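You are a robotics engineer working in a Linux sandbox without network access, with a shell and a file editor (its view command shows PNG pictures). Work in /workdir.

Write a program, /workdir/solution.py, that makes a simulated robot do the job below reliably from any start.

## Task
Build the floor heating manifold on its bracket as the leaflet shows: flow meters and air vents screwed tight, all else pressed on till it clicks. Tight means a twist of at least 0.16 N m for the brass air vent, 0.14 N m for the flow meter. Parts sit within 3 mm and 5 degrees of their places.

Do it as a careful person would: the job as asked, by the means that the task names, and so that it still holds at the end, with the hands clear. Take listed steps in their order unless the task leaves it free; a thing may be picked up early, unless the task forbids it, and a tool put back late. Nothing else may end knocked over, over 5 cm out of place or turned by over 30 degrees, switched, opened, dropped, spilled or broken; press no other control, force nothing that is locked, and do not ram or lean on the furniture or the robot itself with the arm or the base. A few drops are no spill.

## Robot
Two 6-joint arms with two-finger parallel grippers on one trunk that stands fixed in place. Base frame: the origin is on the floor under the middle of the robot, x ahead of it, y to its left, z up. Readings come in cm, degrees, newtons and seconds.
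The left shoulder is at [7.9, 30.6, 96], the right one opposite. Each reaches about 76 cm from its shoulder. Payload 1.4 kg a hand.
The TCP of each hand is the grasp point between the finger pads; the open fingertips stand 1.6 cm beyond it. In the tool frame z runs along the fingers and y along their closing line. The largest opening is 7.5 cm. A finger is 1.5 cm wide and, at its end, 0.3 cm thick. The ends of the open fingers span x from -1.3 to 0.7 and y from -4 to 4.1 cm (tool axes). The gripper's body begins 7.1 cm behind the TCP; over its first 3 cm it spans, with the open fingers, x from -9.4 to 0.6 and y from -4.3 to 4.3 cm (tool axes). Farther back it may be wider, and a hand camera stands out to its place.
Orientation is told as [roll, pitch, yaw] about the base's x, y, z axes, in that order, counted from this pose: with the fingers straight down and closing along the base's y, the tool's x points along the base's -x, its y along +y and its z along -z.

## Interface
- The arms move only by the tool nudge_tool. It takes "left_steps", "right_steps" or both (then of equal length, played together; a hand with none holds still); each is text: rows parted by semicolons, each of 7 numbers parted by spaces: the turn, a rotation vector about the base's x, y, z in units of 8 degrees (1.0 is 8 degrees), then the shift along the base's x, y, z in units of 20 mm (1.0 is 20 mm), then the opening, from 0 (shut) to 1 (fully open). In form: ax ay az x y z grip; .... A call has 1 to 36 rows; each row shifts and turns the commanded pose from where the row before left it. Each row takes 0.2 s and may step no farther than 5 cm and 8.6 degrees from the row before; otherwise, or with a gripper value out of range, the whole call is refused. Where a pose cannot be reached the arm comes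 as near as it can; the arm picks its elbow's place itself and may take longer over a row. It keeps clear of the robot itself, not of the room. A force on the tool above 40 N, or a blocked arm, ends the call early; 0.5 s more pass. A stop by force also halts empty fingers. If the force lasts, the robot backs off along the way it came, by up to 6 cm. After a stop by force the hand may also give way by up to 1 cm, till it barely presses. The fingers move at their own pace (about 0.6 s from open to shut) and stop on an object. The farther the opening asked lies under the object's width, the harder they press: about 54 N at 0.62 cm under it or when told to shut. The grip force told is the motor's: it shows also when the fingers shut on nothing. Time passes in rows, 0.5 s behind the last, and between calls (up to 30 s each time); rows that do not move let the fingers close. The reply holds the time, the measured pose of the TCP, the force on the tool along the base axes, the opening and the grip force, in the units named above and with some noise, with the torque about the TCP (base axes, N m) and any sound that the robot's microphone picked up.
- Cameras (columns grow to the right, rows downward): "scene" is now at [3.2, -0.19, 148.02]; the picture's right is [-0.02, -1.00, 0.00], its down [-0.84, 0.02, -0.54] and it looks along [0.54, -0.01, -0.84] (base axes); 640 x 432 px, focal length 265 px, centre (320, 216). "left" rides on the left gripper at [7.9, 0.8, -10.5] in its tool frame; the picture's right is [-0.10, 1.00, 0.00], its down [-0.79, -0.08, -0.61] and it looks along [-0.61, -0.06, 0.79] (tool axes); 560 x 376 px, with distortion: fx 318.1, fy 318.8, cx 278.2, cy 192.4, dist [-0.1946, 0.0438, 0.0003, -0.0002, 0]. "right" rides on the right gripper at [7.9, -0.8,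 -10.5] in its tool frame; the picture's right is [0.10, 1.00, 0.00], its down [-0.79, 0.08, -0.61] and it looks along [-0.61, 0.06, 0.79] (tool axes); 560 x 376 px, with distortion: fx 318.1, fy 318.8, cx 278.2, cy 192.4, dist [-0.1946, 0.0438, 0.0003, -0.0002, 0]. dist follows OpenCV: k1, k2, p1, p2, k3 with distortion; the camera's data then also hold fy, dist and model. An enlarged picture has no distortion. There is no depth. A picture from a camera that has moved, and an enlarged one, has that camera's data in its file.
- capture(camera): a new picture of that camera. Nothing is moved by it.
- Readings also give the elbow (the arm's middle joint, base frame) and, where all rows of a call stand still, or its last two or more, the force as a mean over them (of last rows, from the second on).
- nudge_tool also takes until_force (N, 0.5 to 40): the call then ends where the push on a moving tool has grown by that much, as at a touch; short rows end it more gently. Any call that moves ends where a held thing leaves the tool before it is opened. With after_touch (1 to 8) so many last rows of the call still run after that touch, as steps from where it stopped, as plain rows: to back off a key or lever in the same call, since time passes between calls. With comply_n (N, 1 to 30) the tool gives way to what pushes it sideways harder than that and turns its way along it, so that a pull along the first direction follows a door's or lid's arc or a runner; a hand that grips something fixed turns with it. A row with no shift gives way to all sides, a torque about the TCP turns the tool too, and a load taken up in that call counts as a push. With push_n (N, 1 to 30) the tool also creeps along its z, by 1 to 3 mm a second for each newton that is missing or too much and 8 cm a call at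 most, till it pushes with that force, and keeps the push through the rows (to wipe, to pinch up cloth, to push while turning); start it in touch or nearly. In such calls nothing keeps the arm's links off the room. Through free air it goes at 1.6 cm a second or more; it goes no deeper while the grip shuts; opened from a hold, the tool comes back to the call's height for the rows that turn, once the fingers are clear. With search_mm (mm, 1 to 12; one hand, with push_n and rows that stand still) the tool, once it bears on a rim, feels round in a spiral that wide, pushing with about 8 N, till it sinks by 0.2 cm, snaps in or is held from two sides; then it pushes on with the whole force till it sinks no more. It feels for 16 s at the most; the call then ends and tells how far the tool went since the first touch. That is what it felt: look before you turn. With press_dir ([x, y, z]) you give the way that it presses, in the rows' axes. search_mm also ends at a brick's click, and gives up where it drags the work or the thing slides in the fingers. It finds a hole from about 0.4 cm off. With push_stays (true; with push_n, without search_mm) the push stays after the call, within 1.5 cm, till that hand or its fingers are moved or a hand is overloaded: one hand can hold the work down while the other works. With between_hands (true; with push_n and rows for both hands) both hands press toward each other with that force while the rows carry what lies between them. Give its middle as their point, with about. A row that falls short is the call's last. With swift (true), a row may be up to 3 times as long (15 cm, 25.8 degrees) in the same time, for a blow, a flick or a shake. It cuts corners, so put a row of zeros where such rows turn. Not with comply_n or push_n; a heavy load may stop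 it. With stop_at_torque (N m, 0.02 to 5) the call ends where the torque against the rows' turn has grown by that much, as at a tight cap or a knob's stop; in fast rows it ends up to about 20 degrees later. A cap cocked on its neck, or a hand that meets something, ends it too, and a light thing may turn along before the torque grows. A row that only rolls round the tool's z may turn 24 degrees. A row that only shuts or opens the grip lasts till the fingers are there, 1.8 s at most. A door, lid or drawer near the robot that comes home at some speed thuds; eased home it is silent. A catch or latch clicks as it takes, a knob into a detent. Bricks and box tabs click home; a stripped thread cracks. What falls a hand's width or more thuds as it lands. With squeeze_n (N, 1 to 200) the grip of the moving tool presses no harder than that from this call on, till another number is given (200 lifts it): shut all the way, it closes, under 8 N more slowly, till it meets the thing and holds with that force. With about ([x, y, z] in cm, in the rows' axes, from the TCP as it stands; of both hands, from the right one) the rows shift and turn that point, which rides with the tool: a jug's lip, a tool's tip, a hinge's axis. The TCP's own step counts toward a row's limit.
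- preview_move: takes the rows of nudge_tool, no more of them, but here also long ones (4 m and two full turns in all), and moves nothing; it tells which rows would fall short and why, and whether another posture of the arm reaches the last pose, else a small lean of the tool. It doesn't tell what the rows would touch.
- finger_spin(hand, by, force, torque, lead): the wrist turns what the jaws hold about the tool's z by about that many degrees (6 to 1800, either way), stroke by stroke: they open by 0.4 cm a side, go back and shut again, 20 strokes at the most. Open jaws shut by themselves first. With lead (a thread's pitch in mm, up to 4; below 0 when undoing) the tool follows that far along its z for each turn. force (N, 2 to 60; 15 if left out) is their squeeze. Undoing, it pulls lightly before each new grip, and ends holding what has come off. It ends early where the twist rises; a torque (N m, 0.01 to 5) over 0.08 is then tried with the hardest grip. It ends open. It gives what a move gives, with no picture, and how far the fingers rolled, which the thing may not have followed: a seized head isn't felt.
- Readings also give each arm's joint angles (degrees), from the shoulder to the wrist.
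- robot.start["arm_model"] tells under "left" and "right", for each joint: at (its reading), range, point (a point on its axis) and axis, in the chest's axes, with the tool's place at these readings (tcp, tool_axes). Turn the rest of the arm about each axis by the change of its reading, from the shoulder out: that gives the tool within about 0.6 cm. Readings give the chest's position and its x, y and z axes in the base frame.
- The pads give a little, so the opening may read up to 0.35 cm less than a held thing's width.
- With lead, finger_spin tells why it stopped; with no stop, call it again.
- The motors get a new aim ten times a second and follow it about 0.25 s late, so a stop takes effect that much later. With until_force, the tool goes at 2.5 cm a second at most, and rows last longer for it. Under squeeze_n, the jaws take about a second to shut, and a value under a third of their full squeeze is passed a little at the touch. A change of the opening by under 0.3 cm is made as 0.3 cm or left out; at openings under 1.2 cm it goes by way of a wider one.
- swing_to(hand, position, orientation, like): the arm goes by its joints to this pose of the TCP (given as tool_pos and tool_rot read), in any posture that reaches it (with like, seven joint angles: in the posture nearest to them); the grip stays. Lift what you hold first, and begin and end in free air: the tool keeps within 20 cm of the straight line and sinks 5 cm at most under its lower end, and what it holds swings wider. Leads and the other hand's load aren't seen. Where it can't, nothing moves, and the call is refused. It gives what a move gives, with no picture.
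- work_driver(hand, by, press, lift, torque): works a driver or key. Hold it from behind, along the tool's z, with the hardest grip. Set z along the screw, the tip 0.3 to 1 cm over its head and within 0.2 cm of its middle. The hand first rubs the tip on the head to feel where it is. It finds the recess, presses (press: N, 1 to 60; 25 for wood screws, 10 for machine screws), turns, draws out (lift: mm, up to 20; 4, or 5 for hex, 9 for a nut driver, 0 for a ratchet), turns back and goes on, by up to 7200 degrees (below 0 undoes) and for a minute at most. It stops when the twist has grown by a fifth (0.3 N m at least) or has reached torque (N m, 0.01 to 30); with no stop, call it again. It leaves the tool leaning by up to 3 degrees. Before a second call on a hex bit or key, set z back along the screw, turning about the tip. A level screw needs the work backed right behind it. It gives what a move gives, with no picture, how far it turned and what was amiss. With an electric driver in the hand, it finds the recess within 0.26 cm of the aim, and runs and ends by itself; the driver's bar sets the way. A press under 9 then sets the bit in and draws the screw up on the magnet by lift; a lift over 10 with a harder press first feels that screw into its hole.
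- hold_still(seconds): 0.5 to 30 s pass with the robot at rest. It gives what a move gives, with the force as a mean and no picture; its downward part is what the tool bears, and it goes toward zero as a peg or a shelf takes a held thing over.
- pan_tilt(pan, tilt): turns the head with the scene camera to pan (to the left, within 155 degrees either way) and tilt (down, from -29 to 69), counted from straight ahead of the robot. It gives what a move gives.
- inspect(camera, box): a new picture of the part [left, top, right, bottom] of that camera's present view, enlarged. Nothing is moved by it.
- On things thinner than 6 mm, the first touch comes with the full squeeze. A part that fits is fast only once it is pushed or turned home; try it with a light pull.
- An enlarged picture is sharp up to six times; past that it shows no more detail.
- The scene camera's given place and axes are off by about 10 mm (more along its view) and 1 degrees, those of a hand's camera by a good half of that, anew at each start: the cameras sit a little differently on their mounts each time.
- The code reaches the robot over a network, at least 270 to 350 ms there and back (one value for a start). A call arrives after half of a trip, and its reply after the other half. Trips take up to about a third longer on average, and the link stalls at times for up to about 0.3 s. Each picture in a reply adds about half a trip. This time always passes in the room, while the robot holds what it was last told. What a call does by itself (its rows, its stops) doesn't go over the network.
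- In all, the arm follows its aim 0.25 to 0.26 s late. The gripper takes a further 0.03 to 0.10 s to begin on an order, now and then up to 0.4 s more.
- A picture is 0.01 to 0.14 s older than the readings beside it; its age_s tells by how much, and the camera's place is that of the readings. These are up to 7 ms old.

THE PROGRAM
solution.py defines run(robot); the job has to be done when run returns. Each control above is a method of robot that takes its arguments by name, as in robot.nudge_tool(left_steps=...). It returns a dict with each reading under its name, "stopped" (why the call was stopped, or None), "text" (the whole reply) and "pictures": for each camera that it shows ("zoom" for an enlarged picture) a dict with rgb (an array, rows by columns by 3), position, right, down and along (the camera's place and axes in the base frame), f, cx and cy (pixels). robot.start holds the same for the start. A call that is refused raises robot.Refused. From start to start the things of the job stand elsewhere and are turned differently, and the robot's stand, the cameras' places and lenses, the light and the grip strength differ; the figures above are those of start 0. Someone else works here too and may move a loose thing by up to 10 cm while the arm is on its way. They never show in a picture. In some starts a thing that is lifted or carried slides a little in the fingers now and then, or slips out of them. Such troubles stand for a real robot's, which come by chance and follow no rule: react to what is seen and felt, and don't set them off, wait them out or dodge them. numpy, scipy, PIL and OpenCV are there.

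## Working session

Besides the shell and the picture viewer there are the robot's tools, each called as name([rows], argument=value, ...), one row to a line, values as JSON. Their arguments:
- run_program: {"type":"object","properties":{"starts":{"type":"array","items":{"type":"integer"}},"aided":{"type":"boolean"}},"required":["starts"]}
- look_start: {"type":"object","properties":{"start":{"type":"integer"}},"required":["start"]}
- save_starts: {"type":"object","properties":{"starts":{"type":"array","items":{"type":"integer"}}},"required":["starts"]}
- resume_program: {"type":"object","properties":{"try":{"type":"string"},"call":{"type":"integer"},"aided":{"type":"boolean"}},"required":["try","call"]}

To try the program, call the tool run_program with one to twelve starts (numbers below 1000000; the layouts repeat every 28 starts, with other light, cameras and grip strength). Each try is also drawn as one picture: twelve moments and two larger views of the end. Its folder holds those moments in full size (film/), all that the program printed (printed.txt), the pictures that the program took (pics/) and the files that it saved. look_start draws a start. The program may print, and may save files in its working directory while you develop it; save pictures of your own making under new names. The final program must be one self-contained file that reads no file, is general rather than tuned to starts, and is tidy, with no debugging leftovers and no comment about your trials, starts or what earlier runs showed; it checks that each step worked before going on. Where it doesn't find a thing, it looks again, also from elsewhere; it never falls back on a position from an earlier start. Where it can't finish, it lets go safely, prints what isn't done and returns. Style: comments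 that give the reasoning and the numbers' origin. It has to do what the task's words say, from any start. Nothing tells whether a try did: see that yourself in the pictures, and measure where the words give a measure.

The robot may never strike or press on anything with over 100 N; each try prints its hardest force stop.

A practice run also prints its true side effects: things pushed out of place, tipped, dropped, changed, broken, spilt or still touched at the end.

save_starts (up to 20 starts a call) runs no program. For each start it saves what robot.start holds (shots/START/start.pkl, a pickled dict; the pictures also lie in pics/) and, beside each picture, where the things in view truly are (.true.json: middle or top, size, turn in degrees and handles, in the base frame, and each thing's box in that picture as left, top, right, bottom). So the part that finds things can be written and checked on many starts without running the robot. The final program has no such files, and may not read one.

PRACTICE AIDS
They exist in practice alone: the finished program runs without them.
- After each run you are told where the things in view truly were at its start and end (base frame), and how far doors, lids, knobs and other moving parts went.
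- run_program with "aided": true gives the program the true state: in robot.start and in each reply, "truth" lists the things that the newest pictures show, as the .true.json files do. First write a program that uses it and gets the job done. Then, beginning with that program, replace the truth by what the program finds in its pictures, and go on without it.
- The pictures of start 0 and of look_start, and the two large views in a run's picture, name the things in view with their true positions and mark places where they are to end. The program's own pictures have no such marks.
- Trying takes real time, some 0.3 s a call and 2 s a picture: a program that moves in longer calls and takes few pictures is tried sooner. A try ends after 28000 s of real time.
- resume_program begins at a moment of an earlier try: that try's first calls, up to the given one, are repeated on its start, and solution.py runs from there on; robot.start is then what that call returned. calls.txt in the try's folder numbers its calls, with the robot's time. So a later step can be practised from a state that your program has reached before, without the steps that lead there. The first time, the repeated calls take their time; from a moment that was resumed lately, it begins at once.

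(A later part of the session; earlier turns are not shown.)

```bash
cd /workdir && cat src/00_base.py src/10_shape.py src/20_view.py
```

```text
import cv2
import numpy as np
from scipy.spatial import ConvexHull
from scipy.spatial.transform import Rotation

UP = np.array([0.0, 0.0, 1.0])
FINGERS_DOWN = np.diag([-1.0, 1.0, -1.0])       # the tool's axes at roll = pitch = yaw = 0


# ---------------------------------------------------------------- poses (4 x 4, cm and degrees)

def rot(vector):
    """The rotation by a rotation vector in degrees."""
    return cv2.Rodrigues(np.radians(np.asarray(vector, float)))[0]


def rotvec(R):
    return np.degrees(Rotation.from_matrix(R).as_rotvec())


def pose(position=(0, 0, 0), R=None):
    T = np.eye(4)
    T[:3, 3] = position
    if R is not None:
        T[:3, :3] = R
    return T


def flat(position, yaw=0.0):
    return pose(position, rot([0, 0, yaw]))


def inv(T):
    return pose(-T[:3, :3].T @ T[:3, 3], T[:3, :3].T)


def carry(T, points):
    return np.asarray(points, float) @ T[:3, :3].T + T[:3, 3]


def nudged(T, step, about=None):
    """T turned by step[3:] about a point (its own origin if none is given) and shifted by step[:3]."""
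    about = T[:3, 3] if about is None else np.asarray(about, float)
    R = rot(step[3:])
    return pose(about - R @ about + step[:3], R) @ T


def gap(goal, T):
    """The step for nudged() that takes T to goal."""
    return np.r_[goal[:3, 3] - T[:3, 3], rotvec(goal[:3, :3] @ T[:3, :3].T)]


def norm(v):
    return float(np.linalg.norm(v))


def unit(v):
    return np.asarray(v, float) / np.linalg.norm(v, axis=-1, keepdims=True)


def yaw_of(T):
    return float(np.degrees(np.arctan2(T[1, 0], T[0, 0])))


def lean_of(T):
    return float(np.degrees(np.arccos(np.clip(T[2, 2], -1, 1))))


def wrap(angle):
    return (angle + 180.0) % 360.0 - 180.0


def attitude(azimuth, tilt):
    """Tool axes with a level closing line, the fingers raised by tilt from straight down toward azimuth."""
    return rot([0, 0, azimuth]) @ rot([0, -tilt, 0]) @ FINGERS_DOWN


# ---------------------------------------------------------------- shapes: visible edges and solid bodies

class Shape:
    """Edges and coloured spots to look for in pictures, and convex solids that hide them and block the hand."""

    def __init__(self):
        self.lines, self.rings, self.cones, self.solids, self.corners, self.spots = [], [], [], [], [], {}

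    def solid(self, corners):
        corners = np.asarray(corners, float)
        self.corners.append(corners)
        self.solids.append(np.unique(ConvexHull(corners).equations.round(7), axis=0))

    def outline(self, corners, closed=True):
        corners = np.asarray(corners, float)
        ends = np.roll(corners, -1, axis=0)
        self.lines += list(zip(corners, ends))[:len(corners) - (not closed)]

    def box(self, xs, ys, zs, edges='top sides bottom'):
        level = [[(xs[i], ys[j], z) for i, j in ((0, 0), (0, 1), (1, 1), (1, 0))] for z in zs]
        self.solid(level[0] + level[1])
        if 'bottom' in edges:
            self.outline(level[0])
        if 'top' in edges:
            self.outline(level[1])
        if 'sides' in edges:
            self.lines += [(np.array(a, float), np.array(b, float)) for a, b in zip(*level)]

    def ring(self, radius, z, at=(0, 0)):
        self.rings.append((at[0], at[1], z, radius))

    def paint(self, colour, point, normal=UP):
        self.spots.setdefault(colour, []).append(np.r_[point, normal])

    def paint_round(self, colour, radius, z, normal, at=(0, 0)):
        """Spots all round; normal is given as (outward, upward)."""
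        for a in np.arange(12) * np.pi / 6:
            out = np.array([np.cos(a), np.sin(a), 0])
            self.paint(colour, np.r_[at, z] + radius * out, normal[0] * out + normal[1] * UP)

    def lathe(self, profile, at=(0, 0), rings=None):
        """A turned body from (radius, z) pairs; rings names the pairs that show as edges (all if None)."""
        turn = np.arange(20) * np.pi / 10
        for i, (r, z) in enumerate(profile):
            if rings is None or i in rings:
                self.ring(r, z, at)
        for (r0, z0), (r1, z1) in zip(profile, profile[1:]):
            if z1 > z0:
                self.cones.append((at[0], at[1], z0, r0, z1, r1))
                self.solid([(at[0] + r * np.cos(a), at[1] + r * np.sin(a), z)
                            for r, z in ((r0, z0), (r1, z1)) for a in turn])

    def edges(self, eye, step):
        """Points along all edges as seen from eye, with their tangents and the number of their curve."""
        lines, curves = list(self.lines), []
        for x, y, z0, r0, z1, r1 in self.cones:
            slope = (r1 - r0) / (z1 - z0)
            cosine = (r0 + slope * (eye[2] - z0)) / max(np.hypot(eye[0] - x, eye[1] - y), 1e-6)
            if abs(cosine) < 1 and z1 - z0 > 0.25:
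                for side in (-1, 1):
                    a = np.arctan2(eye[1] - y, eye[0] - x) + side * np.arccos(cosine)
                    lines.append([np.array([x + r * np.cos(a), y + r * np.sin(a), z])
                                  for r, z in ((r0, z0), (r1, z1))])
        for a, b in lines:
            n = max(2, int(norm(b - a) / step))
            share = (np.arange(n)[:, None] + 0.5) / n
            curves.append((a + share * (b - a), np.tile(unit(b - a), (n, 1))))
        for x, y, z, r in self.rings:
            n = max(10, int(2 * np.pi * r / step))
            a = np.arctan2(y - eye[1], x - eye[0]) + (np.arange(n) + 0.5) * 2 * np.pi / n
            curves.append((np.c_[x + r * np.cos(a), y + r * np.sin(a), np.full(n, z)],
                           np.c_[-np.sin(a), np.cos(a), np.zeros(n)]))
        return (np.vstack([c[0] for c in curves]), np.vstack([c[1] for c in curves]),
                np.concatenate([np.full(len(c[0]), i) for i, c in enumerate(curves)]))

    def hides(self, points, eye, grow=-0.02):
        """Which points lie behind a solid, seen from eye (all in this shape's frame)."""
        hidden = np.zeros(len(points), bool)
        rays = eye - points
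        lengths = np.einsum('ij,ij->i', rays, rays)
        for planes, corners in zip(self.solids, self.corners):
            middle = corners.mean(0)
            share = np.clip(np.einsum('ij,ij->i', middle - points, rays) / lengths, 0, 1)
            reach = np.linalg.norm(corners - middle, axis=1).max() + 2 * abs(grow)
            near = ~hidden & (np.linalg.norm(points + share[:, None] * rays - middle, axis=1) < reach)
            if near.any():
                outside = points[near] @ planes[:, :3].T + planes[:, 3] - grow
                rate = rays[near] @ planes[:, :3].T
                cut = -outside / np.where(np.abs(rate) < 1e-9, 1e-9, rate)
                enter = np.where(rate <= -1e-9, cut, 0).max(1)
                leave = np.where(rate > -1e-9, cut, 1).min(1)
                hidden[near] = leave > enter
        return hidden

    def hull(self):
        """Points on the solids, a centimetre or less apart along their outer edges."""
        points = np.vstack(self.corners)
        outer = points[ConvexHull(points).vertices]
        if np.ptp(points, axis=0).max() < 10:
            return outer
        return np.vstack([np.linspace(p, p * [1, 0, 1], 16) for p in outer] + [points[::3]])

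    def distance(self, points):
        """About how far each point lies outside the solids (negative within)."""
        return np.min([(points @ planes[:, :3].T + planes[:, 3]).max(1) for planes in self.solids], axis=0)


# ---------------------------------------------------------------- pictures, and fitting shapes to them

class View:
    """One picture with its lens; read is the camera's pose as the robot tells it."""

    def __init__(self, picture):
        self.rgb = np.asarray(picture['rgb'])
        self.height, self.width = self.rgb.shape[:2]
        axes = np.array([picture['right'], picture['down'], picture['along']], float).T
        self.read = pose(picture['position'], Rotation.from_matrix(axes).as_matrix())
        self.focal = np.array([picture['f'], picture.get('fy', picture['f'])], float)
        # The told centre counts from the picture's corner, pixel indices from the first pixel's middle.
        self.centre = np.array([picture['cx'], picture['cy']], float) - 0.5
        self.dist = np.array(picture['dist'], float) if 'dist' in picture else None
        self.smooth = cv2.GaussianBlur(self.rgb.astype(np.float32), (0, 0), 0.8)

    def project(self, points):
        """Pixels of points given in the camera's frame."""
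        xy = points[..., :2] / np.maximum(points[..., 2:], 0.1)
        if self.dist is not None:
            k1, k2, p1, p2, k3 = self.dist
            x, y = xy[..., 0], xy[..., 1]
            r2 = x * x + y * y
            k = 1 + r2 * (k1 + r2 * (k2 + r2 * k3))
            xy = np.stack([x * k + 2 * p1 * x * y + p2 * (r2 + 2 * x * x),
                           y * k + p1 * (r2 + 2 * y * y) + 2 * p2 * x * y], -1)
        return xy * self.focal + self.centre

    def rays(self, pixels):
        """Directions in the camera's frame through these pixels."""
        xy = (np.asarray(pixels, float).reshape(-1, 2) - self.centre) / self.focal
        if self.dist is not None:
            xy = cv2.undistortPoints(xy[:, None], np.eye(3), self.dist)[:, 0]
        return np.c_[xy, np.ones(len(xy))]

    def grain(self, blur):
        """At each pixel the direction of the edge there (cosine and sine of twice its angle), faded where weak."""
        image = cv2.GaussianBlur(self.smooth, (0, 0), blur)
        level = image.mean(2, keepdims=True) + 25
        gx, gy = (cv2.Sobel(image, cv2.CV_32F, *d, scale=0.125) / level for d in ((1, 0), (0, 1)))
        power = (gx * gx + gy * gy).sum(2) + (0.06 / blur) ** 2
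        return np.dstack([(gx * gx - gy * gy).sum(2) / power, 2 * (gx * gy).sum(2) / power]).astype(np.float32)

    def inside(self, pixels, margin=2):
        return np.all((pixels > margin) & (pixels < np.array([self.width, self.height]) - 1 - margin), axis=-1)

    def sample(self, image, pixels):
        pixels = np.asarray(pixels, np.float32)
        return cv2.remap(image, pixels[..., 0], pixels[..., 1], cv2.INTER_LINEAR,
                         borderMode=cv2.BORDER_REPLICATE)


class Trace:
    """The edge points of one shape that a view can see."""

    def __init__(self, view, shape, in_camera, covers=(), spacing=4.0):
        """in_camera is the shape's pose in the camera's frame; covers holds (shape, such a pose, margin)."""
        self.view = view
        eye = inv(in_camera)[:3, 3]
        middle = np.vstack(shape.corners).mean(0)
        points, tangents, curve = shape.edges(eye, spacing * norm(eye - middle) / view.focal[0])
        seen = carry(in_camera, points)
        keep = (seen[:, 2] > 2) & view.inside(view.project(seen), 3)
        keep[keep] = ~shape.hides(points[keep], eye)
        for cover, cover_pose, margin in covers:
            back = inv(cover_pose)
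            keep[keep] = ~cover.hides(carry(back, seen[keep]), back[:3, 3], margin)
        self.points, self.tangents, self.curve = points[keep], tangents[keep], curve[keep]

    def __len__(self):
        return len(self.points)

    def pixels(self, in_camera):
        return self.view.project(carry(in_camera, self.points))

    def normals(self, in_camera):
        along = self.view.project(carry(in_camera, self.points + 0.01 * self.tangents)) - self.pixels(in_camera)
        return unit(along[:, ::-1] * [1, -1] + 1e-12)

    def snap(self, in_camera, reach):
        """For each point the nearest clear edge across its curve: pixel, normal and a weight from 0 to 1."""
        pixels, normals = self.pixels(in_camera), self.normals(in_camera)
        offsets = np.arange(-reach - 1.5, reach + 1.6, 0.5)
        across = pixels[:, None] + offsets[None, :, None] * normals[:, None]
        along = normals[:, None, ::-1] * [1, -1]
        colour = sum(self.view.sample(self.view.smooth, across + s * along) for s in (-1.3, 0, 1.3)) / 3
        # Neighbours on one curve share their evidence, which lifts faint edges out of the grain.
        shared = colour.copy()
        close = (np.diff(self.curve) == 0) & (np.linalg.norm(np.diff(pixels, axis=0), axis=1) < 8)
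        both = np.r_[False, close] & np.r_[close, False]
        shared[both] = (np.roll(colour, 1, 0)[both] + 2 * colour[both] + np.roll(colour, -1, 0)[both]) / 4
        # Contrast relative to brightness, so that dark and bright edges count alike.
        slope = (shared[:, 2:] - shared[:, :-2]) / (shared[:, 1:-1].mean(2, keepdims=True) + 25)
        strength = np.linalg.norm(slope, axis=2)
        offsets = offsets[2:-2]
        left, middle, right = strength[:, :-2], strength[:, 1:-1], strength[:, 2:]
        merit = np.where((middle >= left) & (middle > right), middle / (middle + 0.08), 0)
        best = np.argmax(merit * np.exp(-0.7 * (offsets / reach) ** 2), axis=1)
        rows = np.arange(len(best))
        a, b, c = left[rows, best], middle[rows, best], right[rows, best]
        shift = offsets[best] + 0.5 * np.clip(0.5 * (a - c) / np.minimum(a - 2 * b + c, -1e-9), -0.5, 0.5)
        weight = np.where(merit[rows, best] > 0, b * b / (b * b + 0.035 ** 2), 0)
        return pixels + shift[:, None] * normals, normals, weight


class Sight:
    """A shape expected in a view; place(x) gives its pose in the camera's frame for the unknowns x."""

    def __init__(self, view, shape, place, covers=()):
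        self.view, self.shape, self.place, self.covers = view, shape, place, covers

    def trace(self, x, spacing=4.0):
        covers = self.covers(x) if callable(self.covers) else self.covers
        return Trace(self.view, self.shape, self.place(x), covers, spacing)

    def slopes(self, trace, x, sigma):
        """The trace's pixels, and how they move for one sigma of each unknown."""
        pixels = trace.pixels(self.place(x))
        moved = [trace.pixels(self.place(x + 1e-3 * step)) for step in np.diag(sigma)]
        return pixels, (np.stack(moved, -1) - pixels[..., None]) / 1e-3


class Fit:
    """The unknowns x (zero give or take sigma) that lay the sights' edges on those of the pictures."""

    def __init__(self, sights, sigma, search=True):
        self.sights, self.sigma = sights, np.asarray(sigma, float)
        starts, reach = self.search() if search else ([np.zeros(len(sigma))], 5.0)
        tried = [self.refine(x, [reach, 0.7 * reach, 0.5 * reach]) for x in starts] if len(starts) > 1 else []
        x = max(tried, key=lambda t: t[1] - 0.004 * norm(t[0] / self.sigma) ** 2)[0] if tried else starts[0]
        reaches = [r for r in (reach, 0.7 * reach) if r > 4 and not tried] + [4, 3, 2.5, 2, 2]
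        self.x, self.support, self.count, self.cov = self.refine(x, reaches)

    def search(self, span=2.6, budget=40000):
        """Scores a grid over the prior, finest where the edges move most; gives its best distinct peaks."""
        zero = np.zeros(len(self.sigma))
        traces = [(sight, sight.trace(zero)) for sight in self.sights]
        thin = max(1, sum(len(trace) for _, trace in traces) // 160)
        terms = []
        for sight, trace in traces:
            if len(trace):
                pixels, slopes = sight.slopes(trace, zero, self.sigma)
                terms.append((sight.view, pixels[::thin], slopes[::thin], trace.normals(sight.place(zero))[::thin]))
        if not terms:
            return [zero], 5.0
        across = np.vstack([np.einsum('ni,nik->nk', normals, slopes) for _, _, slopes, normals in terms])
        power, axes = np.linalg.eigh(across.T @ across / len(across))
        swing, pitch = np.sqrt(np.maximum(power, 1e-9)), 1.5
        while np.prod(2 * np.floor(span * swing / pitch + 0.5) + 1) > budget:
            pitch *= 1.1
        ticks = [np.arange(-n, n + 1) * pitch / s for s, n in zip(swing, np.floor(span * swing / pitch + 0.5))]
        grid = np.stack(np.meshgrid(*ticks, indexing='ij'), -1).reshape(-1, len(swing))
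        grid = grid[np.linalg.norm(grid, axis=1) < span + 1.0]
        units = (grid @ axes.T).astype(np.float32)
        score = np.zeros(len(grid))
        for view, pixels, slopes, normals in terms:
            field = view.grain(max(1.0, 0.8 * pitch))
            nx, ny = normals.T
            along = np.c_[nx * nx - ny * ny, 2 * nx * ny].astype(np.float32).ravel()
            for i in range(0, len(grid), 8000):
                at = (units[i:i + 8000] @ slopes.reshape(-1, len(swing)).T.astype(np.float32)
                      + pixels.ravel().astype(np.float32)).reshape(-1, len(pixels), 2)
                score[i:i + 8000] += cv2.remap(field, at, None, cv2.INTER_NEAREST).reshape(len(at), -1) @ along
        score = score / len(across) - 0.003 * (grid ** 2).sum(1)
        starts, best = [], score.max()
        while len(starts) < 4 and score.max() >= best - 0.3 * abs(best):
            k = np.argmax(score)
            starts.append(units[k] * self.sigma)
            score[np.linalg.norm((grid - grid[k]) * swing, axis=1) < 2.2 * pitch] = -np.inf
        return starts, max(5.0, 2.2 * pitch)

    def refine(self, x, reaches):
        """Gauss-Newton on snapped edges; also gives the share of the edges found, their number and x's covariance."""
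        x = np.array(x, float)
        for turn, reach in enumerate(reaches):
            if turn % 3 == 0:
                traces = [(sight, sight.trace(x)) for sight in self.sights]
            rows, misses, weights, noise = [np.zeros((0, len(x)))], [[]], [[]], [[]]
            for sight, trace in traces:
                if len(trace):
                    in_camera = sight.place(x)
                    found, normals, weight = trace.snap(in_camera, reach)
                    pixels, slopes = sight.slopes(trace, x, self.sigma)
                    rows.append(np.einsum('ni,nik->nk', normals, slopes))
                    misses.append(np.einsum('ni,ni->n', normals, found - pixels))
                    weights.append(weight)
                    # The models are good to about 0.3 mm, which is more pixels the closer the view.
                    noise.append(np.hypot(0.8, 0.03 * sight.view.focal[0] / carry(in_camera, trace.points)[:, 2]))
            rows, misses, weights, noise = np.vstack(rows), *map(np.concatenate, (misses, weights, noise))
            step = np.zeros(len(x))
            for _ in range(3):
                trust = weights / (1 + ((misses - rows @ step) / (0.5 * reach)) ** 2) ** 2 / noise ** 2
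                information = rows.T @ (rows * trust[:, None]) + np.eye(len(x))
                step = np.linalg.solve(information, rows.T @ (trust * misses) - x / self.sigma)
            x = x + step * self.sigma
        hits = weights * np.exp(-0.5 * ((misses - rows @ step) / np.maximum(1.0, 0.4 * noise)) ** 2)
        return x, hits.sum() / max(len(hits), 1), len(hits), np.linalg.inv(information) * np.outer(self.sigma, self.sigma)
```

```bash
cd /workdir && cat src/25_models.py src/28_find.py src/30_chain.py
```

```text
# ---------------------------------------------------------------- the kit and the hands, measured from enlarged pictures

TABLE = 74.0                                    # the table's top
REACH_X = 77.0                                  # nothing farther ahead is within the arms' reach
BOARD = 1.1                                     # the thickness of the bracket's board
BLOCK = 2.2                                     # the height of the drilled block with the small parts
RAILS = {'blue': (0.0, 0.0, 4.4), 'red': (10.0, 0.0, 8.4)}      # each rail's middle, on the bracket
PORTS = (5.5, 0.0, -5.5)                        # the three circuits along a bar, from the left
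POCKET, VENT_PORT = 11.8, -11.8                 # the thermometer's and the vent's places along a bar
BODY = 3.2                                      # a bar's body is this square
OUTLETS = 1.8                                   # and its outlets stand this far out below


def bracket_shape():
    """Origin on the table under the blue rail's middle, x toward the red rail."""
    shape = Shape()
    shape.box((-4.5, 14.5), (-16, 16), (0, BOARD), 'top')
    for x in (-3, 13):
        for y in (-14.5, 14.5):
            shape.ring(0.38, BOARD, (x, y))
    for colour, (x, _, z) in RAILS.items():
        shape.box((x - 2, x + 2), (-9.4, 9.4), (z - 0.36, z), 'top bottom')
        for y in PORTS:
            shape.ring(1.04, z, (x, y))
        for ys in ((7.8, 9.4), (-7.8, -9.4)):
            shape.box((x - 1.96, x + 1.96), ys, (BOARD, z - 0.36), 'sides bottom')
            for side in (-1, 1):
                clip = [[(x + side * a, y, z + b) for a, b in ((1.67, 0), (1.67, 1.7), (1.93, 2.2), (2.05, 2.2), (2.05, 0))]
                        for y in ys]
                shape.solid(clip[0] + clip[1])
                shape.paint(colour, (x + side * 1.86 - 0.2, np.mean(ys), z + 1.2), (-1, 0, 0))
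                for face in clip:
                    shape.outline(face, closed=False)
                for i in (0, 3, 4):
                    shape.outline([clip[0][i], clip[1][i]], closed=False)
    return shape


def bar_shape(colour):
    """Origin under the body's middle, y toward the big nut."""
    shape, half = Shape(), BODY / 2
    shape.box((-half + 0.03, half - 0.03), (-13.9, 13.6), (0, BODY - 0.03), '')
    for y in (-9.0, -8.2, 8.2, 9.0):
        shape.outline([(-half + 0.3, y, BODY), (half - 0.3, y, BODY)], closed=False)
        for x in (-half, half):
            shape.outline([(x, y, 0.3), (x, y, BODY - 0.3)], closed=False)
    for y in (-8.6, 8.6):
        for x in (-0.8, 0.8):
            shape.paint(colour, (x, y, BODY))
    for y in PORTS + (VENT_PORT,):
        shape.paint_round('brass', 1.0, BODY + (1.6 if colour == 'blue' and y in PORTS else 0.8), (0, 1), (0, y))
    shape.paint_round('brass', 0.82, BODY + 1.3, (1, 0), (0, POCKET))
    for y in (14.5, 15.0, 15.5):
        for x in (-1, -0.5, 0.5, 1):
            shape.paint('brass', (x, y, half + 1.76 - 0.577 * abs(x)))
    for y in (VENT_PORT,) + (PORTS if colour == 'red' else ()):
        shape.lathe([(1.2, BODY), (1.2, BODY + 0.7), (1.09, BODY + 0.8)], (0, y))
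        shape.ring(0.81, BODY + 0.8, (0, y))
    for y in PORTS if colour == 'blue' else ():
        shape.lathe([(1.35, BODY), (1.35, BODY + 1.43), (1.19, BODY + 1.6)], (0, y), rings=(1, 2))
    for y in PORTS:
        shape.lathe([(0.9, -OUTLETS), (0.9, 0)], (0, y), rings=(0,))
    shape.lathe([(0.81, BODY), (0.81, BODY + 2.1)], (0, POCKET))
    shape.ring(0.5, BODY + 2.1, (0, POCKET))
    nut = [[(1.75 * np.sin(a), y, half + 1.75 * np.cos(a)) for a in np.arange(6) * np.pi / 3] for y in (13.9, 16.15)]
    shape.solid(nut[0] + nut[1])
    for face in nut:
        shape.outline(face)
    for edge in zip(*nut):
        shape.outline(edge, closed=False)
    return shape


def turned_shape(profile, rings, colours, marks=()):
    """A small part from (radius, height above its foot) pairs. Of these, rings show as edges; marks are further
    circles on it. colours holds (colour, radius, height, normal) of bands of spots, its main colour first."""
    shape = Shape()
    shape.lathe(profile, rings=rings)
    for radius, z in marks:
        shape.ring(radius, z)
    for band in colours:
        shape.paint_round(*band)
    return shape


def dial_shape(colour):
    return turned_shape([(0.3, 0), (0.3, 2.0), (2.0, 2.0), (2.0, 3.1), (1.85, 3.3)], (0, 2, 3, 4),
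                        [(colour, 2.0, 2.6, SIDE), (colour, 1.2, 2.0, UNDER), ('white', 1.3, 3.3, TOP)], [(1.68, 3.3)])


def block_shape():
    shape = Shape()
    shape.box((-8.75, 8.75), (-9, 9), (0, BLOCK))
    return shape


SIDE, TOP, UNDER = (1, 0), (0, 1), (0, -1)
SHAPES = {
    'bracket': bracket_shape(),
    'block': block_shape(),
    'blue bar': bar_shape('blue'),
    'red bar': bar_shape('red'),
    'flow meter': turned_shape(
        [(0.75, 0), (0.75, 0.8), (1.27, 0.8), (1.27, 2.48), (1.18, 2.6), (0.8, 2.6), (0.8, 6.3), (0.68, 6.4)],
        (0, 2, 3, 4, 5, 7), [('black', 1.27, 1.3, SIDE), ('black', 1.27, 2.1, SIDE), ('black', 1.05, 2.6, TOP),
                             ('grey', 0.8, 4.5, SIDE), ('grey', 0.8, 5.7, SIDE)]),
    'air vent': turned_shape(
        [(0.75, 0), (0.75, 0.8), (1.2, 0.8), (1.2, 1.8), (1.62, 1.8), (1.62, 4.8), (1.44, 5.0), (0.37, 5.0), (0.37, 5.8)],
        (0, 4, 5, 6, 7, 8), [('brass', 1.62, 2.3, SIDE), ('brass', 1.62, 3.3, SIDE), ('brass', 1.62, 4.3, SIDE),
                             ('brass', 1.1, 5.0, TOP)]),
    'collar': turned_shape([(1.6, 0), (1.6, 1.77)], (0, 1),
                           [('red', 1.6, 0.5, SIDE), ('red', 1.22, 1.8, TOP), ('red', 1.45, 0, UNDER)], [(0.83, 1.8)]),
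    'valve head': turned_shape(
        [(1.95, 0), (1.95, 1.29), (2.0, 1.29), (2.0, 4.78), (1.8, 4.98), (1.04, 4.98), (1.04, 5.4)], (0, 2, 3, 4, 5, 6),
        [('white', 2.0, 2.5, SIDE), ('white', 2.0, 4.0, SIDE), ('white', 1.5, 5.0, TOP), ('blue', 0.6, 5.4, TOP)]),
    'blue thermometer': dial_shape('blue'),
    'red thermometer': dial_shape('red'),
}


def finger_shape(width):
    """Both fingers in the tool's frame at this opening, with the edges that the hand's camera sees."""
    shape = Shape()
    for side in (-1, 1):
        def at(points):
            return [(x, side * (width / 2 + y), z) for x, y, z in points]
        shape.outline(at([(0.58, 0.223, 1.45), (0.58, 0.7, -1.19), (0.607, 2.24, -4.95)]), closed=False)
        shape.outline(at([(0.607, 2.26, -5.25), (0.607, 2.26, -6.2)]), closed=False)
        shape.outline(at([(-0.69, 0, 1.45), (-2.05, 0.03, 0), (-4.11, 0.17, -2.3)]), closed=False)
        shape.outline(at([(0.48, 0.02, 1.6), (0.48, 0.18, 1.6)]), closed=False)
        tip = [(0.5, 0, 1.6), (0.5, 0.2, 1.6), (-0.55, 0, 1.6), (-0.55, 0.2, 1.6)]
        middle = [(0.55, 0, -1.19), (0.55, 0.66, -1.19), (-3.1, 0.1, -1.19), (-3.1, 0.3, -1.19)]
        root = [(0.55, 0, -4.95), (0.55, 2.2, -4.95), (-8.0, 0.3, -4.6), (-8.0, 1.0, -4.6)]
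        end = [(x, y, -7.1) for x in (0.55, -9.4) for y in (0, 2.2)]
        for a, b in ((tip, middle), (middle, root), (root, end)):
            shape.solid(at(a + b))
    return shape


def camera_mount(side):
    """The hand camera's pose in the tool's frame, as the robot's description gives it."""
    s = 1 if side == 'left' else -1
    axes = np.array([[-0.10 * s, 0.995, 0], [-0.787, -0.079 * s, -0.612], [-0.609, -0.061 * s, 0.791]]).T
    return pose([7.93, 0.8 * s, -10.5], Rotation.from_matrix(axes).as_matrix())


# ---------------------------------------------------------------- finding things by colour, then by their edges

def colour_maps(view, cast):
    """How much each pixel looks like each colour, from 0 to 1. cast is the camera's mean colour over the room."""
    def above(value, softness):
        return 1 / (1 + np.exp(np.clip(-value / softness, -30, 30)))

    logs = np.log((view.smooth + 4) / (cast / cast.mean()).astype(np.float32))
    red, green, blue = logs.transpose(2, 0, 1)
    chroma, light = logs.max(2) - logs.min(2), logs.max(2)
    around = cv2.medianBlur(np.clip(40 * light, 0, 255).astype(np.uint8), 91) / np.float32(40)
    return {'red': above(red - np.maximum(green, blue) - 0.5, 0.08),
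            'blue': above(blue - red - 0.6, 0.07) * above(blue - green - 0.25, 0.05),
            'brass': above(green - blue - 0.5, 0.08) * above(red - green + 0.05, 0.04) * above(0.5 - red + green, 0.06),
            'white': above(light - np.median(light) - 0.15, 0.1) * above(0.35 - chroma, 0.05),
            'grey': above(light - around + 0.35, 0.1) * above(0.3 - chroma, 0.05),
            'black': above(around - light - 0.45, 0.1) * above(0.4 - chroma, 0.06)}


def colour_scores(view, camera, maps, shape, T, shifts):
    """How well the picture's colours fit the shape at pose T, for each of these shifts of it."""
    eye = carry(inv(T), camera[:3, 3] - shifts.mean(0))
    moved = (shifts @ camera[:3, :3]).astype(np.float32)[:, None]

    def mean(colour, points):
        pixels = view.project(carry(inv(camera) @ T, points).astype(np.float32) + moved)
        return (view.sample(maps[colour], pixels) * view.inside(pixels)).mean(1)

    scores = []
    for colour, spots in shape.spots.items():
        points, normals = np.array(spots)[:, :3], np.array(spots)[:, 3:]
        facing = np.einsum('ij,ij->i', normals, unit(eye - points)) > 0.3
        facing[facing] = ~shape.hides((points + 0.05 * normals)[facing], eye)
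        if facing.any():
            scores.append(mean(colour, points[facing]))
    # A small part's main colour must end at its outline, which tells it from larger patches of that colour.
    corners = np.vstack(shape.corners)
    if np.ptp(corners, axis=0).max() < 10:
        axes = np.linalg.svd((eye - corners.mean(0))[None])[2][1:]
        ways = np.array([[np.cos(a), np.sin(a)] for a in np.arange(12) * np.pi / 6]) @ axes
        scores[0] = scores[0] * (1 - mean(next(iter(shape.spots)), corners[np.argmax(ways @ corners.T, 1)] + 0.6 * ways))
    return np.prod(scores, axis=0) ** (1 / len(scores))


def refit(view, camera, shape, T, sigma, covers=()):
    """Fits the shape's edges to the picture from pose T on; gives the new pose and the fit."""
    fit = Fit([Sight(view, shape, lambda x: inv(camera) @ nudged(T, x), covers)], np.maximum(sigma, 1e-3))
    return nudged(T, fit.x), fit


def scan(view, camera, maps, shape, rests, count):
    """Up to count best places of a shape in the picture, as (merit, pose). rests are ways it may lie, at x = y = 0."""
    large = np.ptp(np.vstack(shape.corners), axis=0).max() > 10
    pitch = 0.7 if large else 0.35
    rays = view.rays([(u, v) for u in (0, view.width) for v in (0, view.height)]) @ camera[:3, :3].T
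    corners = camera[:2, 3] + rays[:, :2] * ((TABLE - camera[2, 3]) / rays[:, 2:])
    xs, ys = (np.arange(low, high, pitch) for low, high in zip(corners.min(0), np.minimum(corners.max(0), (REACH_X, 99))))
    shifts = np.array([(x, y, 0) for x in xs for y in ys])
    scores = np.array([colour_scores(view, camera, maps, shape, rest, shifts) for rest in rests])
    best, found = scores.max(0), []
    while len(found) < count and best.max() > 0.2:
        k = np.argmax(best)
        T = nudged(rests[np.argmax(scores[:, k])], np.r_[shifts[k], 0, 0, 0])
        T, fit = refit(view, camera, shape, T, [pitch, pitch, 0.1, 0.3, 0.3, 3])
        found.append((fit.support * colour_scores(view, camera, maps, shape, T, np.zeros((1, 3)))[0], T))
        best[np.linalg.norm(shifts - shifts[k], axis=1) < 2.5] = 0
    return sorted(found, key=lambda f: -f[0])


# ---------------------------------------------------------------- an arm's joints

def turn_about(axis, a, b):
    """The angle that turns a onto b about the axis."""
    return np.degrees(np.arctan2(axis @ np.cross(a, b), a @ b - (axis @ a) * (axis @ b)))


class Chain:
    """The six joints of one arm as robot.start's arm_model tells them: swivel, three pitches, wrist yaw, roll."""

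    def __init__(self, model, chest):
        moving = self.moving = [i for i, axis in enumerate(model['axis']) if norm(axis) > 0.5]
        self.rest = np.array(model['at'])[moving]
        self.limits = np.array(model['range'])[moving]
        self.points = np.array(model['point'])[moving] + chest
        self.axes = unit(np.array(model['axis'])[moving])
        axes = Rotation.from_matrix(np.array(model['tool_axes']).T).as_matrix()
        self.tool = pose(np.array(model['tcp']) + chest, axes)
        # The axes of the last two joints meet in the wrist's centre.
        self.wrist = self.points[5] + self.axes[5] * (self.axes[5] @ (self.points[4] - self.points[5]))

    def frames(self, q):
        """The tool's pose, and a point on each joint's axis with that axis."""
        R, shift, points, axes = np.eye(3), np.zeros(3), [], []
        for point, axis, angle in zip(self.points, self.axes, q - self.rest):
            points.append(R @ point + shift)
            axes.append(R @ axis)
            R = R @ rot(axis * angle)
            shift = points[-1] - R @ point
        return pose(shift, R) @ self.tool, np.array(points), np.array(axes)

    def forward(self, q):
        return self.frames(q)[0]

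    def levers(self, q, point):
        """For each joint, how a point that rides on the tool moves (cm) and turns as the joint turns a radian."""
        _, points, axes = self.frames(q)
        return np.hstack([np.cross(axes, point - points), axes])

    def inverse(self, T):
        """The joint angles for a pose of the tool, with the elbow up; None if it is too far off."""
        (base, shoulder, elbow, hinge), (swivel, pitch, yaw, roll) = self.points[:4], self.axes[[0, 1, 4, 5]]
        motion = T @ inv(self.tool)
        q0 = turn_about(swivel, self.wrist - base, carry(motion, self.wrist) - base)
        motion = nudged(motion, np.r_[0, 0, 0, -q0 * swivel], base)
        new_roll = motion[:3, :3] @ roll
        new_yaw = unit(np.cross(pitch, new_roll)) * np.sign(yaw @ np.cross(pitch, roll))
        total = turn_about(pitch, yaw, new_yaw)
        R = rot(total * pitch)
        q4 = turn_about(new_yaw, R @ roll, new_roll)
        q5 = turn_about(new_roll, new_yaw, motion[:3, :3] @ yaw)
        span = carry(motion, self.wrist) + R @ (hinge - self.wrist) - shoulder
        upper, fore = elbow - shoulder, hinge - elbow
        cosine = (span @ span - upper @ upper - fore @ fore) / (2 * norm(upper) * norm(fore))
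        if abs(cosine) > 1:
            return None
        q2 = np.degrees(np.arccos(cosine)) - turn_about(pitch, upper, fore)
        q1 = turn_about(pitch, upper + rot(q2 * pitch) @ fore, span)
        q = self.rest + [q0, q1, q2, total - q1 - q2, q4, q5]
        middle = self.limits.mean(1)
        return middle + wrap(q - middle)
```

```bash
cd /workdir && cat src/40_arm.py src/45_plan.py
```

```text
# ---------------------------------------------------------------- moving an arm, and knowing where it truly is

OPENING = 7.5                                   # the gripper's largest opening
DRAG = np.array([0.08, 0.35, 0.15, 0.6, 0.55, 0.55])    # degrees that friction keeps each joint behind its aim
STIFFNESS = np.array([230, 330, 310, 11.8, 10, 10])     # N m per radian with which each joint seeks its aim
DROOP = np.array([0, -0.012, 0, -0.04, 0, 0])   # degrees that the hand's weight bends a joint, per cm of lever
# What may differ between the read and the true pose, as standard deviations: the joints' zeros, their droop,
# the arm's stand, the hand on its wrist, and a rest that holds only near the posture where it was seen.
ERRORS = np.r_[0.7, 0.7, 0.7, 2.0, 2.0, 2.0, 0, 0.01, 0.01, 0.02, 0.02, 0,
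               1.2, 1.2, 0.3, 0.4, 0.4, 1.0, 0.05, 0.05, 0.05, 0.2, 0.2, 0.2, 0.07, 0.07, 0.05, 0.15, 0.15, 0.15]


class Trouble(Exception):
    """A step did not go as meant; the text says what was seen."""


class Arm:
    """One arm with its hand and camera. Poses given to and by it are true ones, as far as its pictures have told."""

    def __init__(self, robot, side):
        self.robot, self.side, self.reply = robot, side, robot.start
        self.chain = Chain(robot.start['arm_model'][side], np.array(robot.start['chest position']))
        self.aim = self.goal = self.joints()
        self.bias, self.way = np.zeros(6), np.zeros(6)
        self.opening, self.squeeze = min(self.width(), OPENING), 200
        self.told_mount = inv(self.chain.forward(self.aim)) @ View(robot.start['pictures'][side]).read
        self.mount = camera_mount(side)
        self.held, self.hold = None, None      # the thing in the fingers, and its pose in the tool's frame
        self.errors, self.cov, self.seen_at = np.zeros(len(ERRORS)), np.diag(ERRORS ** 2), self.aim

    # ---- readings

    def joints(self):
        """The joint angles, which are read to 0.1 degree, refined by the TCP, which is read to 0.1 mm."""
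        q = np.array(self.reply[self.side + '_joint angles'])[self.chain.moving]
        at = self.chain.forward(q)[:3, 3]
        return q + np.degrees(np.linalg.pinv(self.chain.levers(q, at)[:, :3].T)
                              @ (self.reply[self.side + '_tool_pos'] - at))

    def width(self):
        return self.reply[self.side + '_gripper_width']

    def force(self):
        return np.array(self.reply.get(self.side + '_mean force', self.reply[self.side + '_force']))

    def here(self):
        return self.pose_at(self.joints())

    # ---- the true pose: a Kalman filter over ERRORS, fed by pictures of things that stand fixed

    def fading(self, q):
        """How much of each error carries over from the last picture's posture to q."""
        return np.r_[np.ones(len(ERRORS) - 6), np.full(6, np.exp(-norm(q - self.seen_at) / 60))]

    def pose_at(self, q, errors=None):
        zeros, droop, stand, wrist, rest = (self.errors * self.fading(q) if errors is None else errors).reshape(5, 6)
        T, points, axes = self.chain.frames(q)
        levers = np.cross(axes, carry(T, [-3, 0, -13]) - points)[:, 2]      # of the hand's centre of mass
        T = nudged(self.chain.forward(q + zeros + (DROOP + droop) * levers), stand, (55, 0, 80))
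        return nudged(T @ nudged(np.eye(4), wrist), rest)

    def joints_for(self, T, rounds=3):
        """The joint readings at which the tool truly is at T; None if out of reach."""
        read = T
        for _ in range(rounds):
            q = self.chain.inverse(read)
            if q is None:
                return None
            read = nudged(read, gap(T, self.pose_at(q)))
        return self.chain.inverse(read)

    def outlook(self, q):
        """The errors carried over to q, their covariance, and how the pose depends on them."""
        fading = self.fading(q)
        errors = self.errors * fading
        cov = self.cov * np.outer(fading, fading) + np.diag(ERRORS ** 2 * (1 - fading ** 2))
        T = self.pose_at(q, errors)
        slopes = np.array([gap(self.pose_at(q, errors + step), T) for step in 1e-3 * np.eye(len(errors))]).T / 1e-3
        return errors, cov, slopes

    def doubt(self, q):
        """The standard deviations of the true pose at q."""
        _, cov, slopes = self.outlook(q)
        return np.sqrt(np.diag(slopes @ cov @ slopes.T))

    def learn(self, q, T, noise):
        """Takes in that the tool was seen at T, with this covariance, when the joints read q."""
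        errors, cov, slopes = self.outlook(q)
        gain = cov @ slopes.T @ np.linalg.inv(slopes @ cov @ slopes.T + noise)
        self.errors = errors + gain @ gap(T, self.pose_at(q, errors))
        self.cov, self.seen_at = cov - gain @ slopes @ cov, q

    def look(self):
        """A picture of the hand's camera, and the joint readings that belong to it."""
        view = View(self.robot.capture(camera=self.side)['pictures'][self.side])
        return view, self.chain.inverse(view.read @ inv(self.told_mount))

    # ---- moving

    def send(self, aims, rest=0, **options):
        """Commands these joint angles, a row each, and then so many rows of rest; gives all that was said."""
        rows, T = [], self.chain.forward(self.aim)
        for aim in aims:
            step = gap(self.chain.forward(aim), T)
            parts = int(max(norm(step[:3]) / 4.9, norm(step[3:]) / 8.5)) + 1       # a row's limits
            rows += [np.r_[step[3:] / 8, step[:3] / 2] / parts] * parts
            self.aim, T = aim, self.chain.forward(aim)
        rows = [' '.join('%.5f' % v for v in (*row, self.opening / OPENING)) for row in rows + [np.zeros(6)] * rest]
        said = ''
        for i in range(0, len(rows), 36):
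            self.reply = self.robot.nudge_tool(**{self.side + '_steps': ';'.join(rows[i:i + 36])},
                                               squeeze_n=self.squeeze, **options)
            said += self.reply['text']
            if self.reply['stopped']:
                # After a stop the command is where the tool is.
                self.aim = self.goal = self.joints()
                self.bias, self.way = np.zeros(6), np.zeros(6)
                raise Trouble('%s arm %s' % (self.side, self.reply['stopped']))
        return said

    def follow(self, path, push=None, rest=2, **options):
        """Leads the joints along path, aiming ahead by their drag, and by what makes the tool push (N) at the end."""
        aims = []
        for q in path:
            self.way = np.clip(self.way + (q - self.goal) / 0.04, -1, 1)
            self.goal = q
            aims.append(q + self.bias + DRAG * self.way + self.strain(q, push))
        return self.send(aims, rest, **options)

    def strain(self, q, push):
        """How far beyond q the joints must aim for the tool to exert push = (force, point in the tool's frame)."""
        if push is None:
            return np.zeros(6)
        levers = self.chain.levers(q, carry(self.chain.forward(q), push[1]))[:, :3] / 100
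        return np.degrees(levers @ push[0] / STIFFNESS)

    def paced(self, path_at, pace):
        """Rows along a path given from 0 to 1, with at most pace cm or twice that in degrees, easing in and out."""
        marks = [self.chain.forward(path_at(s)) for s in np.linspace(0, 1, 5)]
        length = sum(max(norm(step[:3]), norm(step[3:]) / 2) for step in map(gap, marks[1:], marks))
        count = int(1.4 * length / pace) + 1
        share = np.arange(1, count + 1) / count
        return [path_at(s) for s in share - 0.4 * np.sin(2 * np.pi * share) / (2 * np.pi)]

    def within_reach(self, T):
        q = self.joints_for(T)
        if q is None or np.any(q < self.chain.limits[:, 0]) or np.any(q > self.chain.limits[:, 1]):
            raise Trouble('%s arm cannot reach %s' % (self.side, T[:3, 3].round(1)))
        return q

    def straight(self, goal, pace=2.0, start=None):
        """Joint angles for rows along the straight line to the goal."""
        start = self.pose_at(self.goal) if start is None else start
        step = gap(goal, start)
        return self.paced(lambda s: self.within_reach(nudged(start, s * step)), pace)

    def swing(self, q, pace=4.0, start=None):
        """Joint angles for rows that turn all joints evenly to q."""
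        start = self.goal if start is None else start
        return self.paced(lambda s: start + s * (q - start), pace)

    def move(self, path, rest=2):
        """Follows a path through free air; what the joints then lack is sag, and is aimed off from then on."""
        self.follow(path, rest=rest)
        if rest:
            self.bias = self.bias + 0.5 * (self.goal - self.joints())

    def hand(self, opening, squeeze=200):
        self.opening, self.squeeze = opening, squeeze
        return self.send([], rest=1)


# ---------------------------------------------------------------- choosing how to hold the hand, and ways through the room

TOE = np.array([0.5, 0.0, 1.6])                 # the fingertips' lowest corner when the hand is tilted


class Thing:
    """Something on the table. It is fixed once it is known to stay where it is."""

    def __init__(self, name, T, fixed=False):
        self.name, self.pose, self.fixed = name, T, fixed

    @property
    def shape(self):
        return SHAPES[self.name]


def chain_of(*corners, step=0.8):
    """Points along the lines from each corner to the next."""
    corners = np.array(corners, float)
    return np.vstack([np.linspace(a, b, int(norm(b - a) / step) + 2) for a, b in zip(corners, corners[1:])])


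def hand_points(width):
    """Points on the hand in the tool's frame: those of the fingers, and those of its body and camera."""
    finger = np.vstack([chain_of((0.58, 0, -7), (0.58, 0, 1.6), (-0.6, 0, 1.6), (-2.05, 0, 0), (-4.1, 0.2, -2.3), step=0.5),
                        chain_of((0.58, 0.22, 1.6), (0.58, 0.7, -1.2), (0.6, 2.25, -5), (0.6, 2.25, -7), step=0.5)])
    finger[:, 1] += width / 2
    # The camera is a cube of 2.2 cm on a stalk; it is taken 0.8 cm larger because its mount varies.
    cube = [(8.6 + x, y, -11.4 + z) for x in (-1.5, 0, 1.5) for y in (-2.2, -0.7, 0.7, 2.2) for z in (-1.5, 0, 1.5)]
    body = [chain_of((0.7, -4.5, z), (0.7, 4.5, z), step=1.5) for z in (-7, -10)] + [chain_of((0, 0, -11), (8, 0, -11))]
    return np.vstack([finger, finger * [1, -1, 1]]), np.vstack(body + [cube])


def room(points, things):
    """How far these points stay from the table and from the things."""
    least = points[:, 2].min() - TABLE
    for thing in things:
        local, corners = carry(inv(thing.pose), points), np.vstack(thing.shape.corners)
        near = np.all((local > corners.min(0) - 3) & (local < corners.max(0) + 3), axis=1)
        if near.any():
            least = min(least, thing.shape.distance(local[near]).min())
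    return min(least, 3.0)


def grip_pose(foot, grip, azimuth, tilt):
    """The tool's pose on an upright part. grip tells how high and how far past the part's axis the toe goes."""
    R = attitude(azimuth, tilt)
    return foot @ pose(rot([0, 0, azimuth]) @ [grip[1], 0, grip[0]] - R @ TOE, R)


def ease(arm, T):
    """The least angle by which the joints stay within their useful ranges at this pose."""
    q = arm.joints_for(T, 1)
    if q is None:
        return -99.0
    limits = arm.chain.limits.copy()
    limits[2, 0] = 25                           # the elbow is straight at 14 degrees
    limits[4] = 10, 170                         # beyond these, the wrist's pitch and roll axes nearly line up
    return float(np.minimum(q - limits[:, 0], limits[:, 1] - q).min())
```

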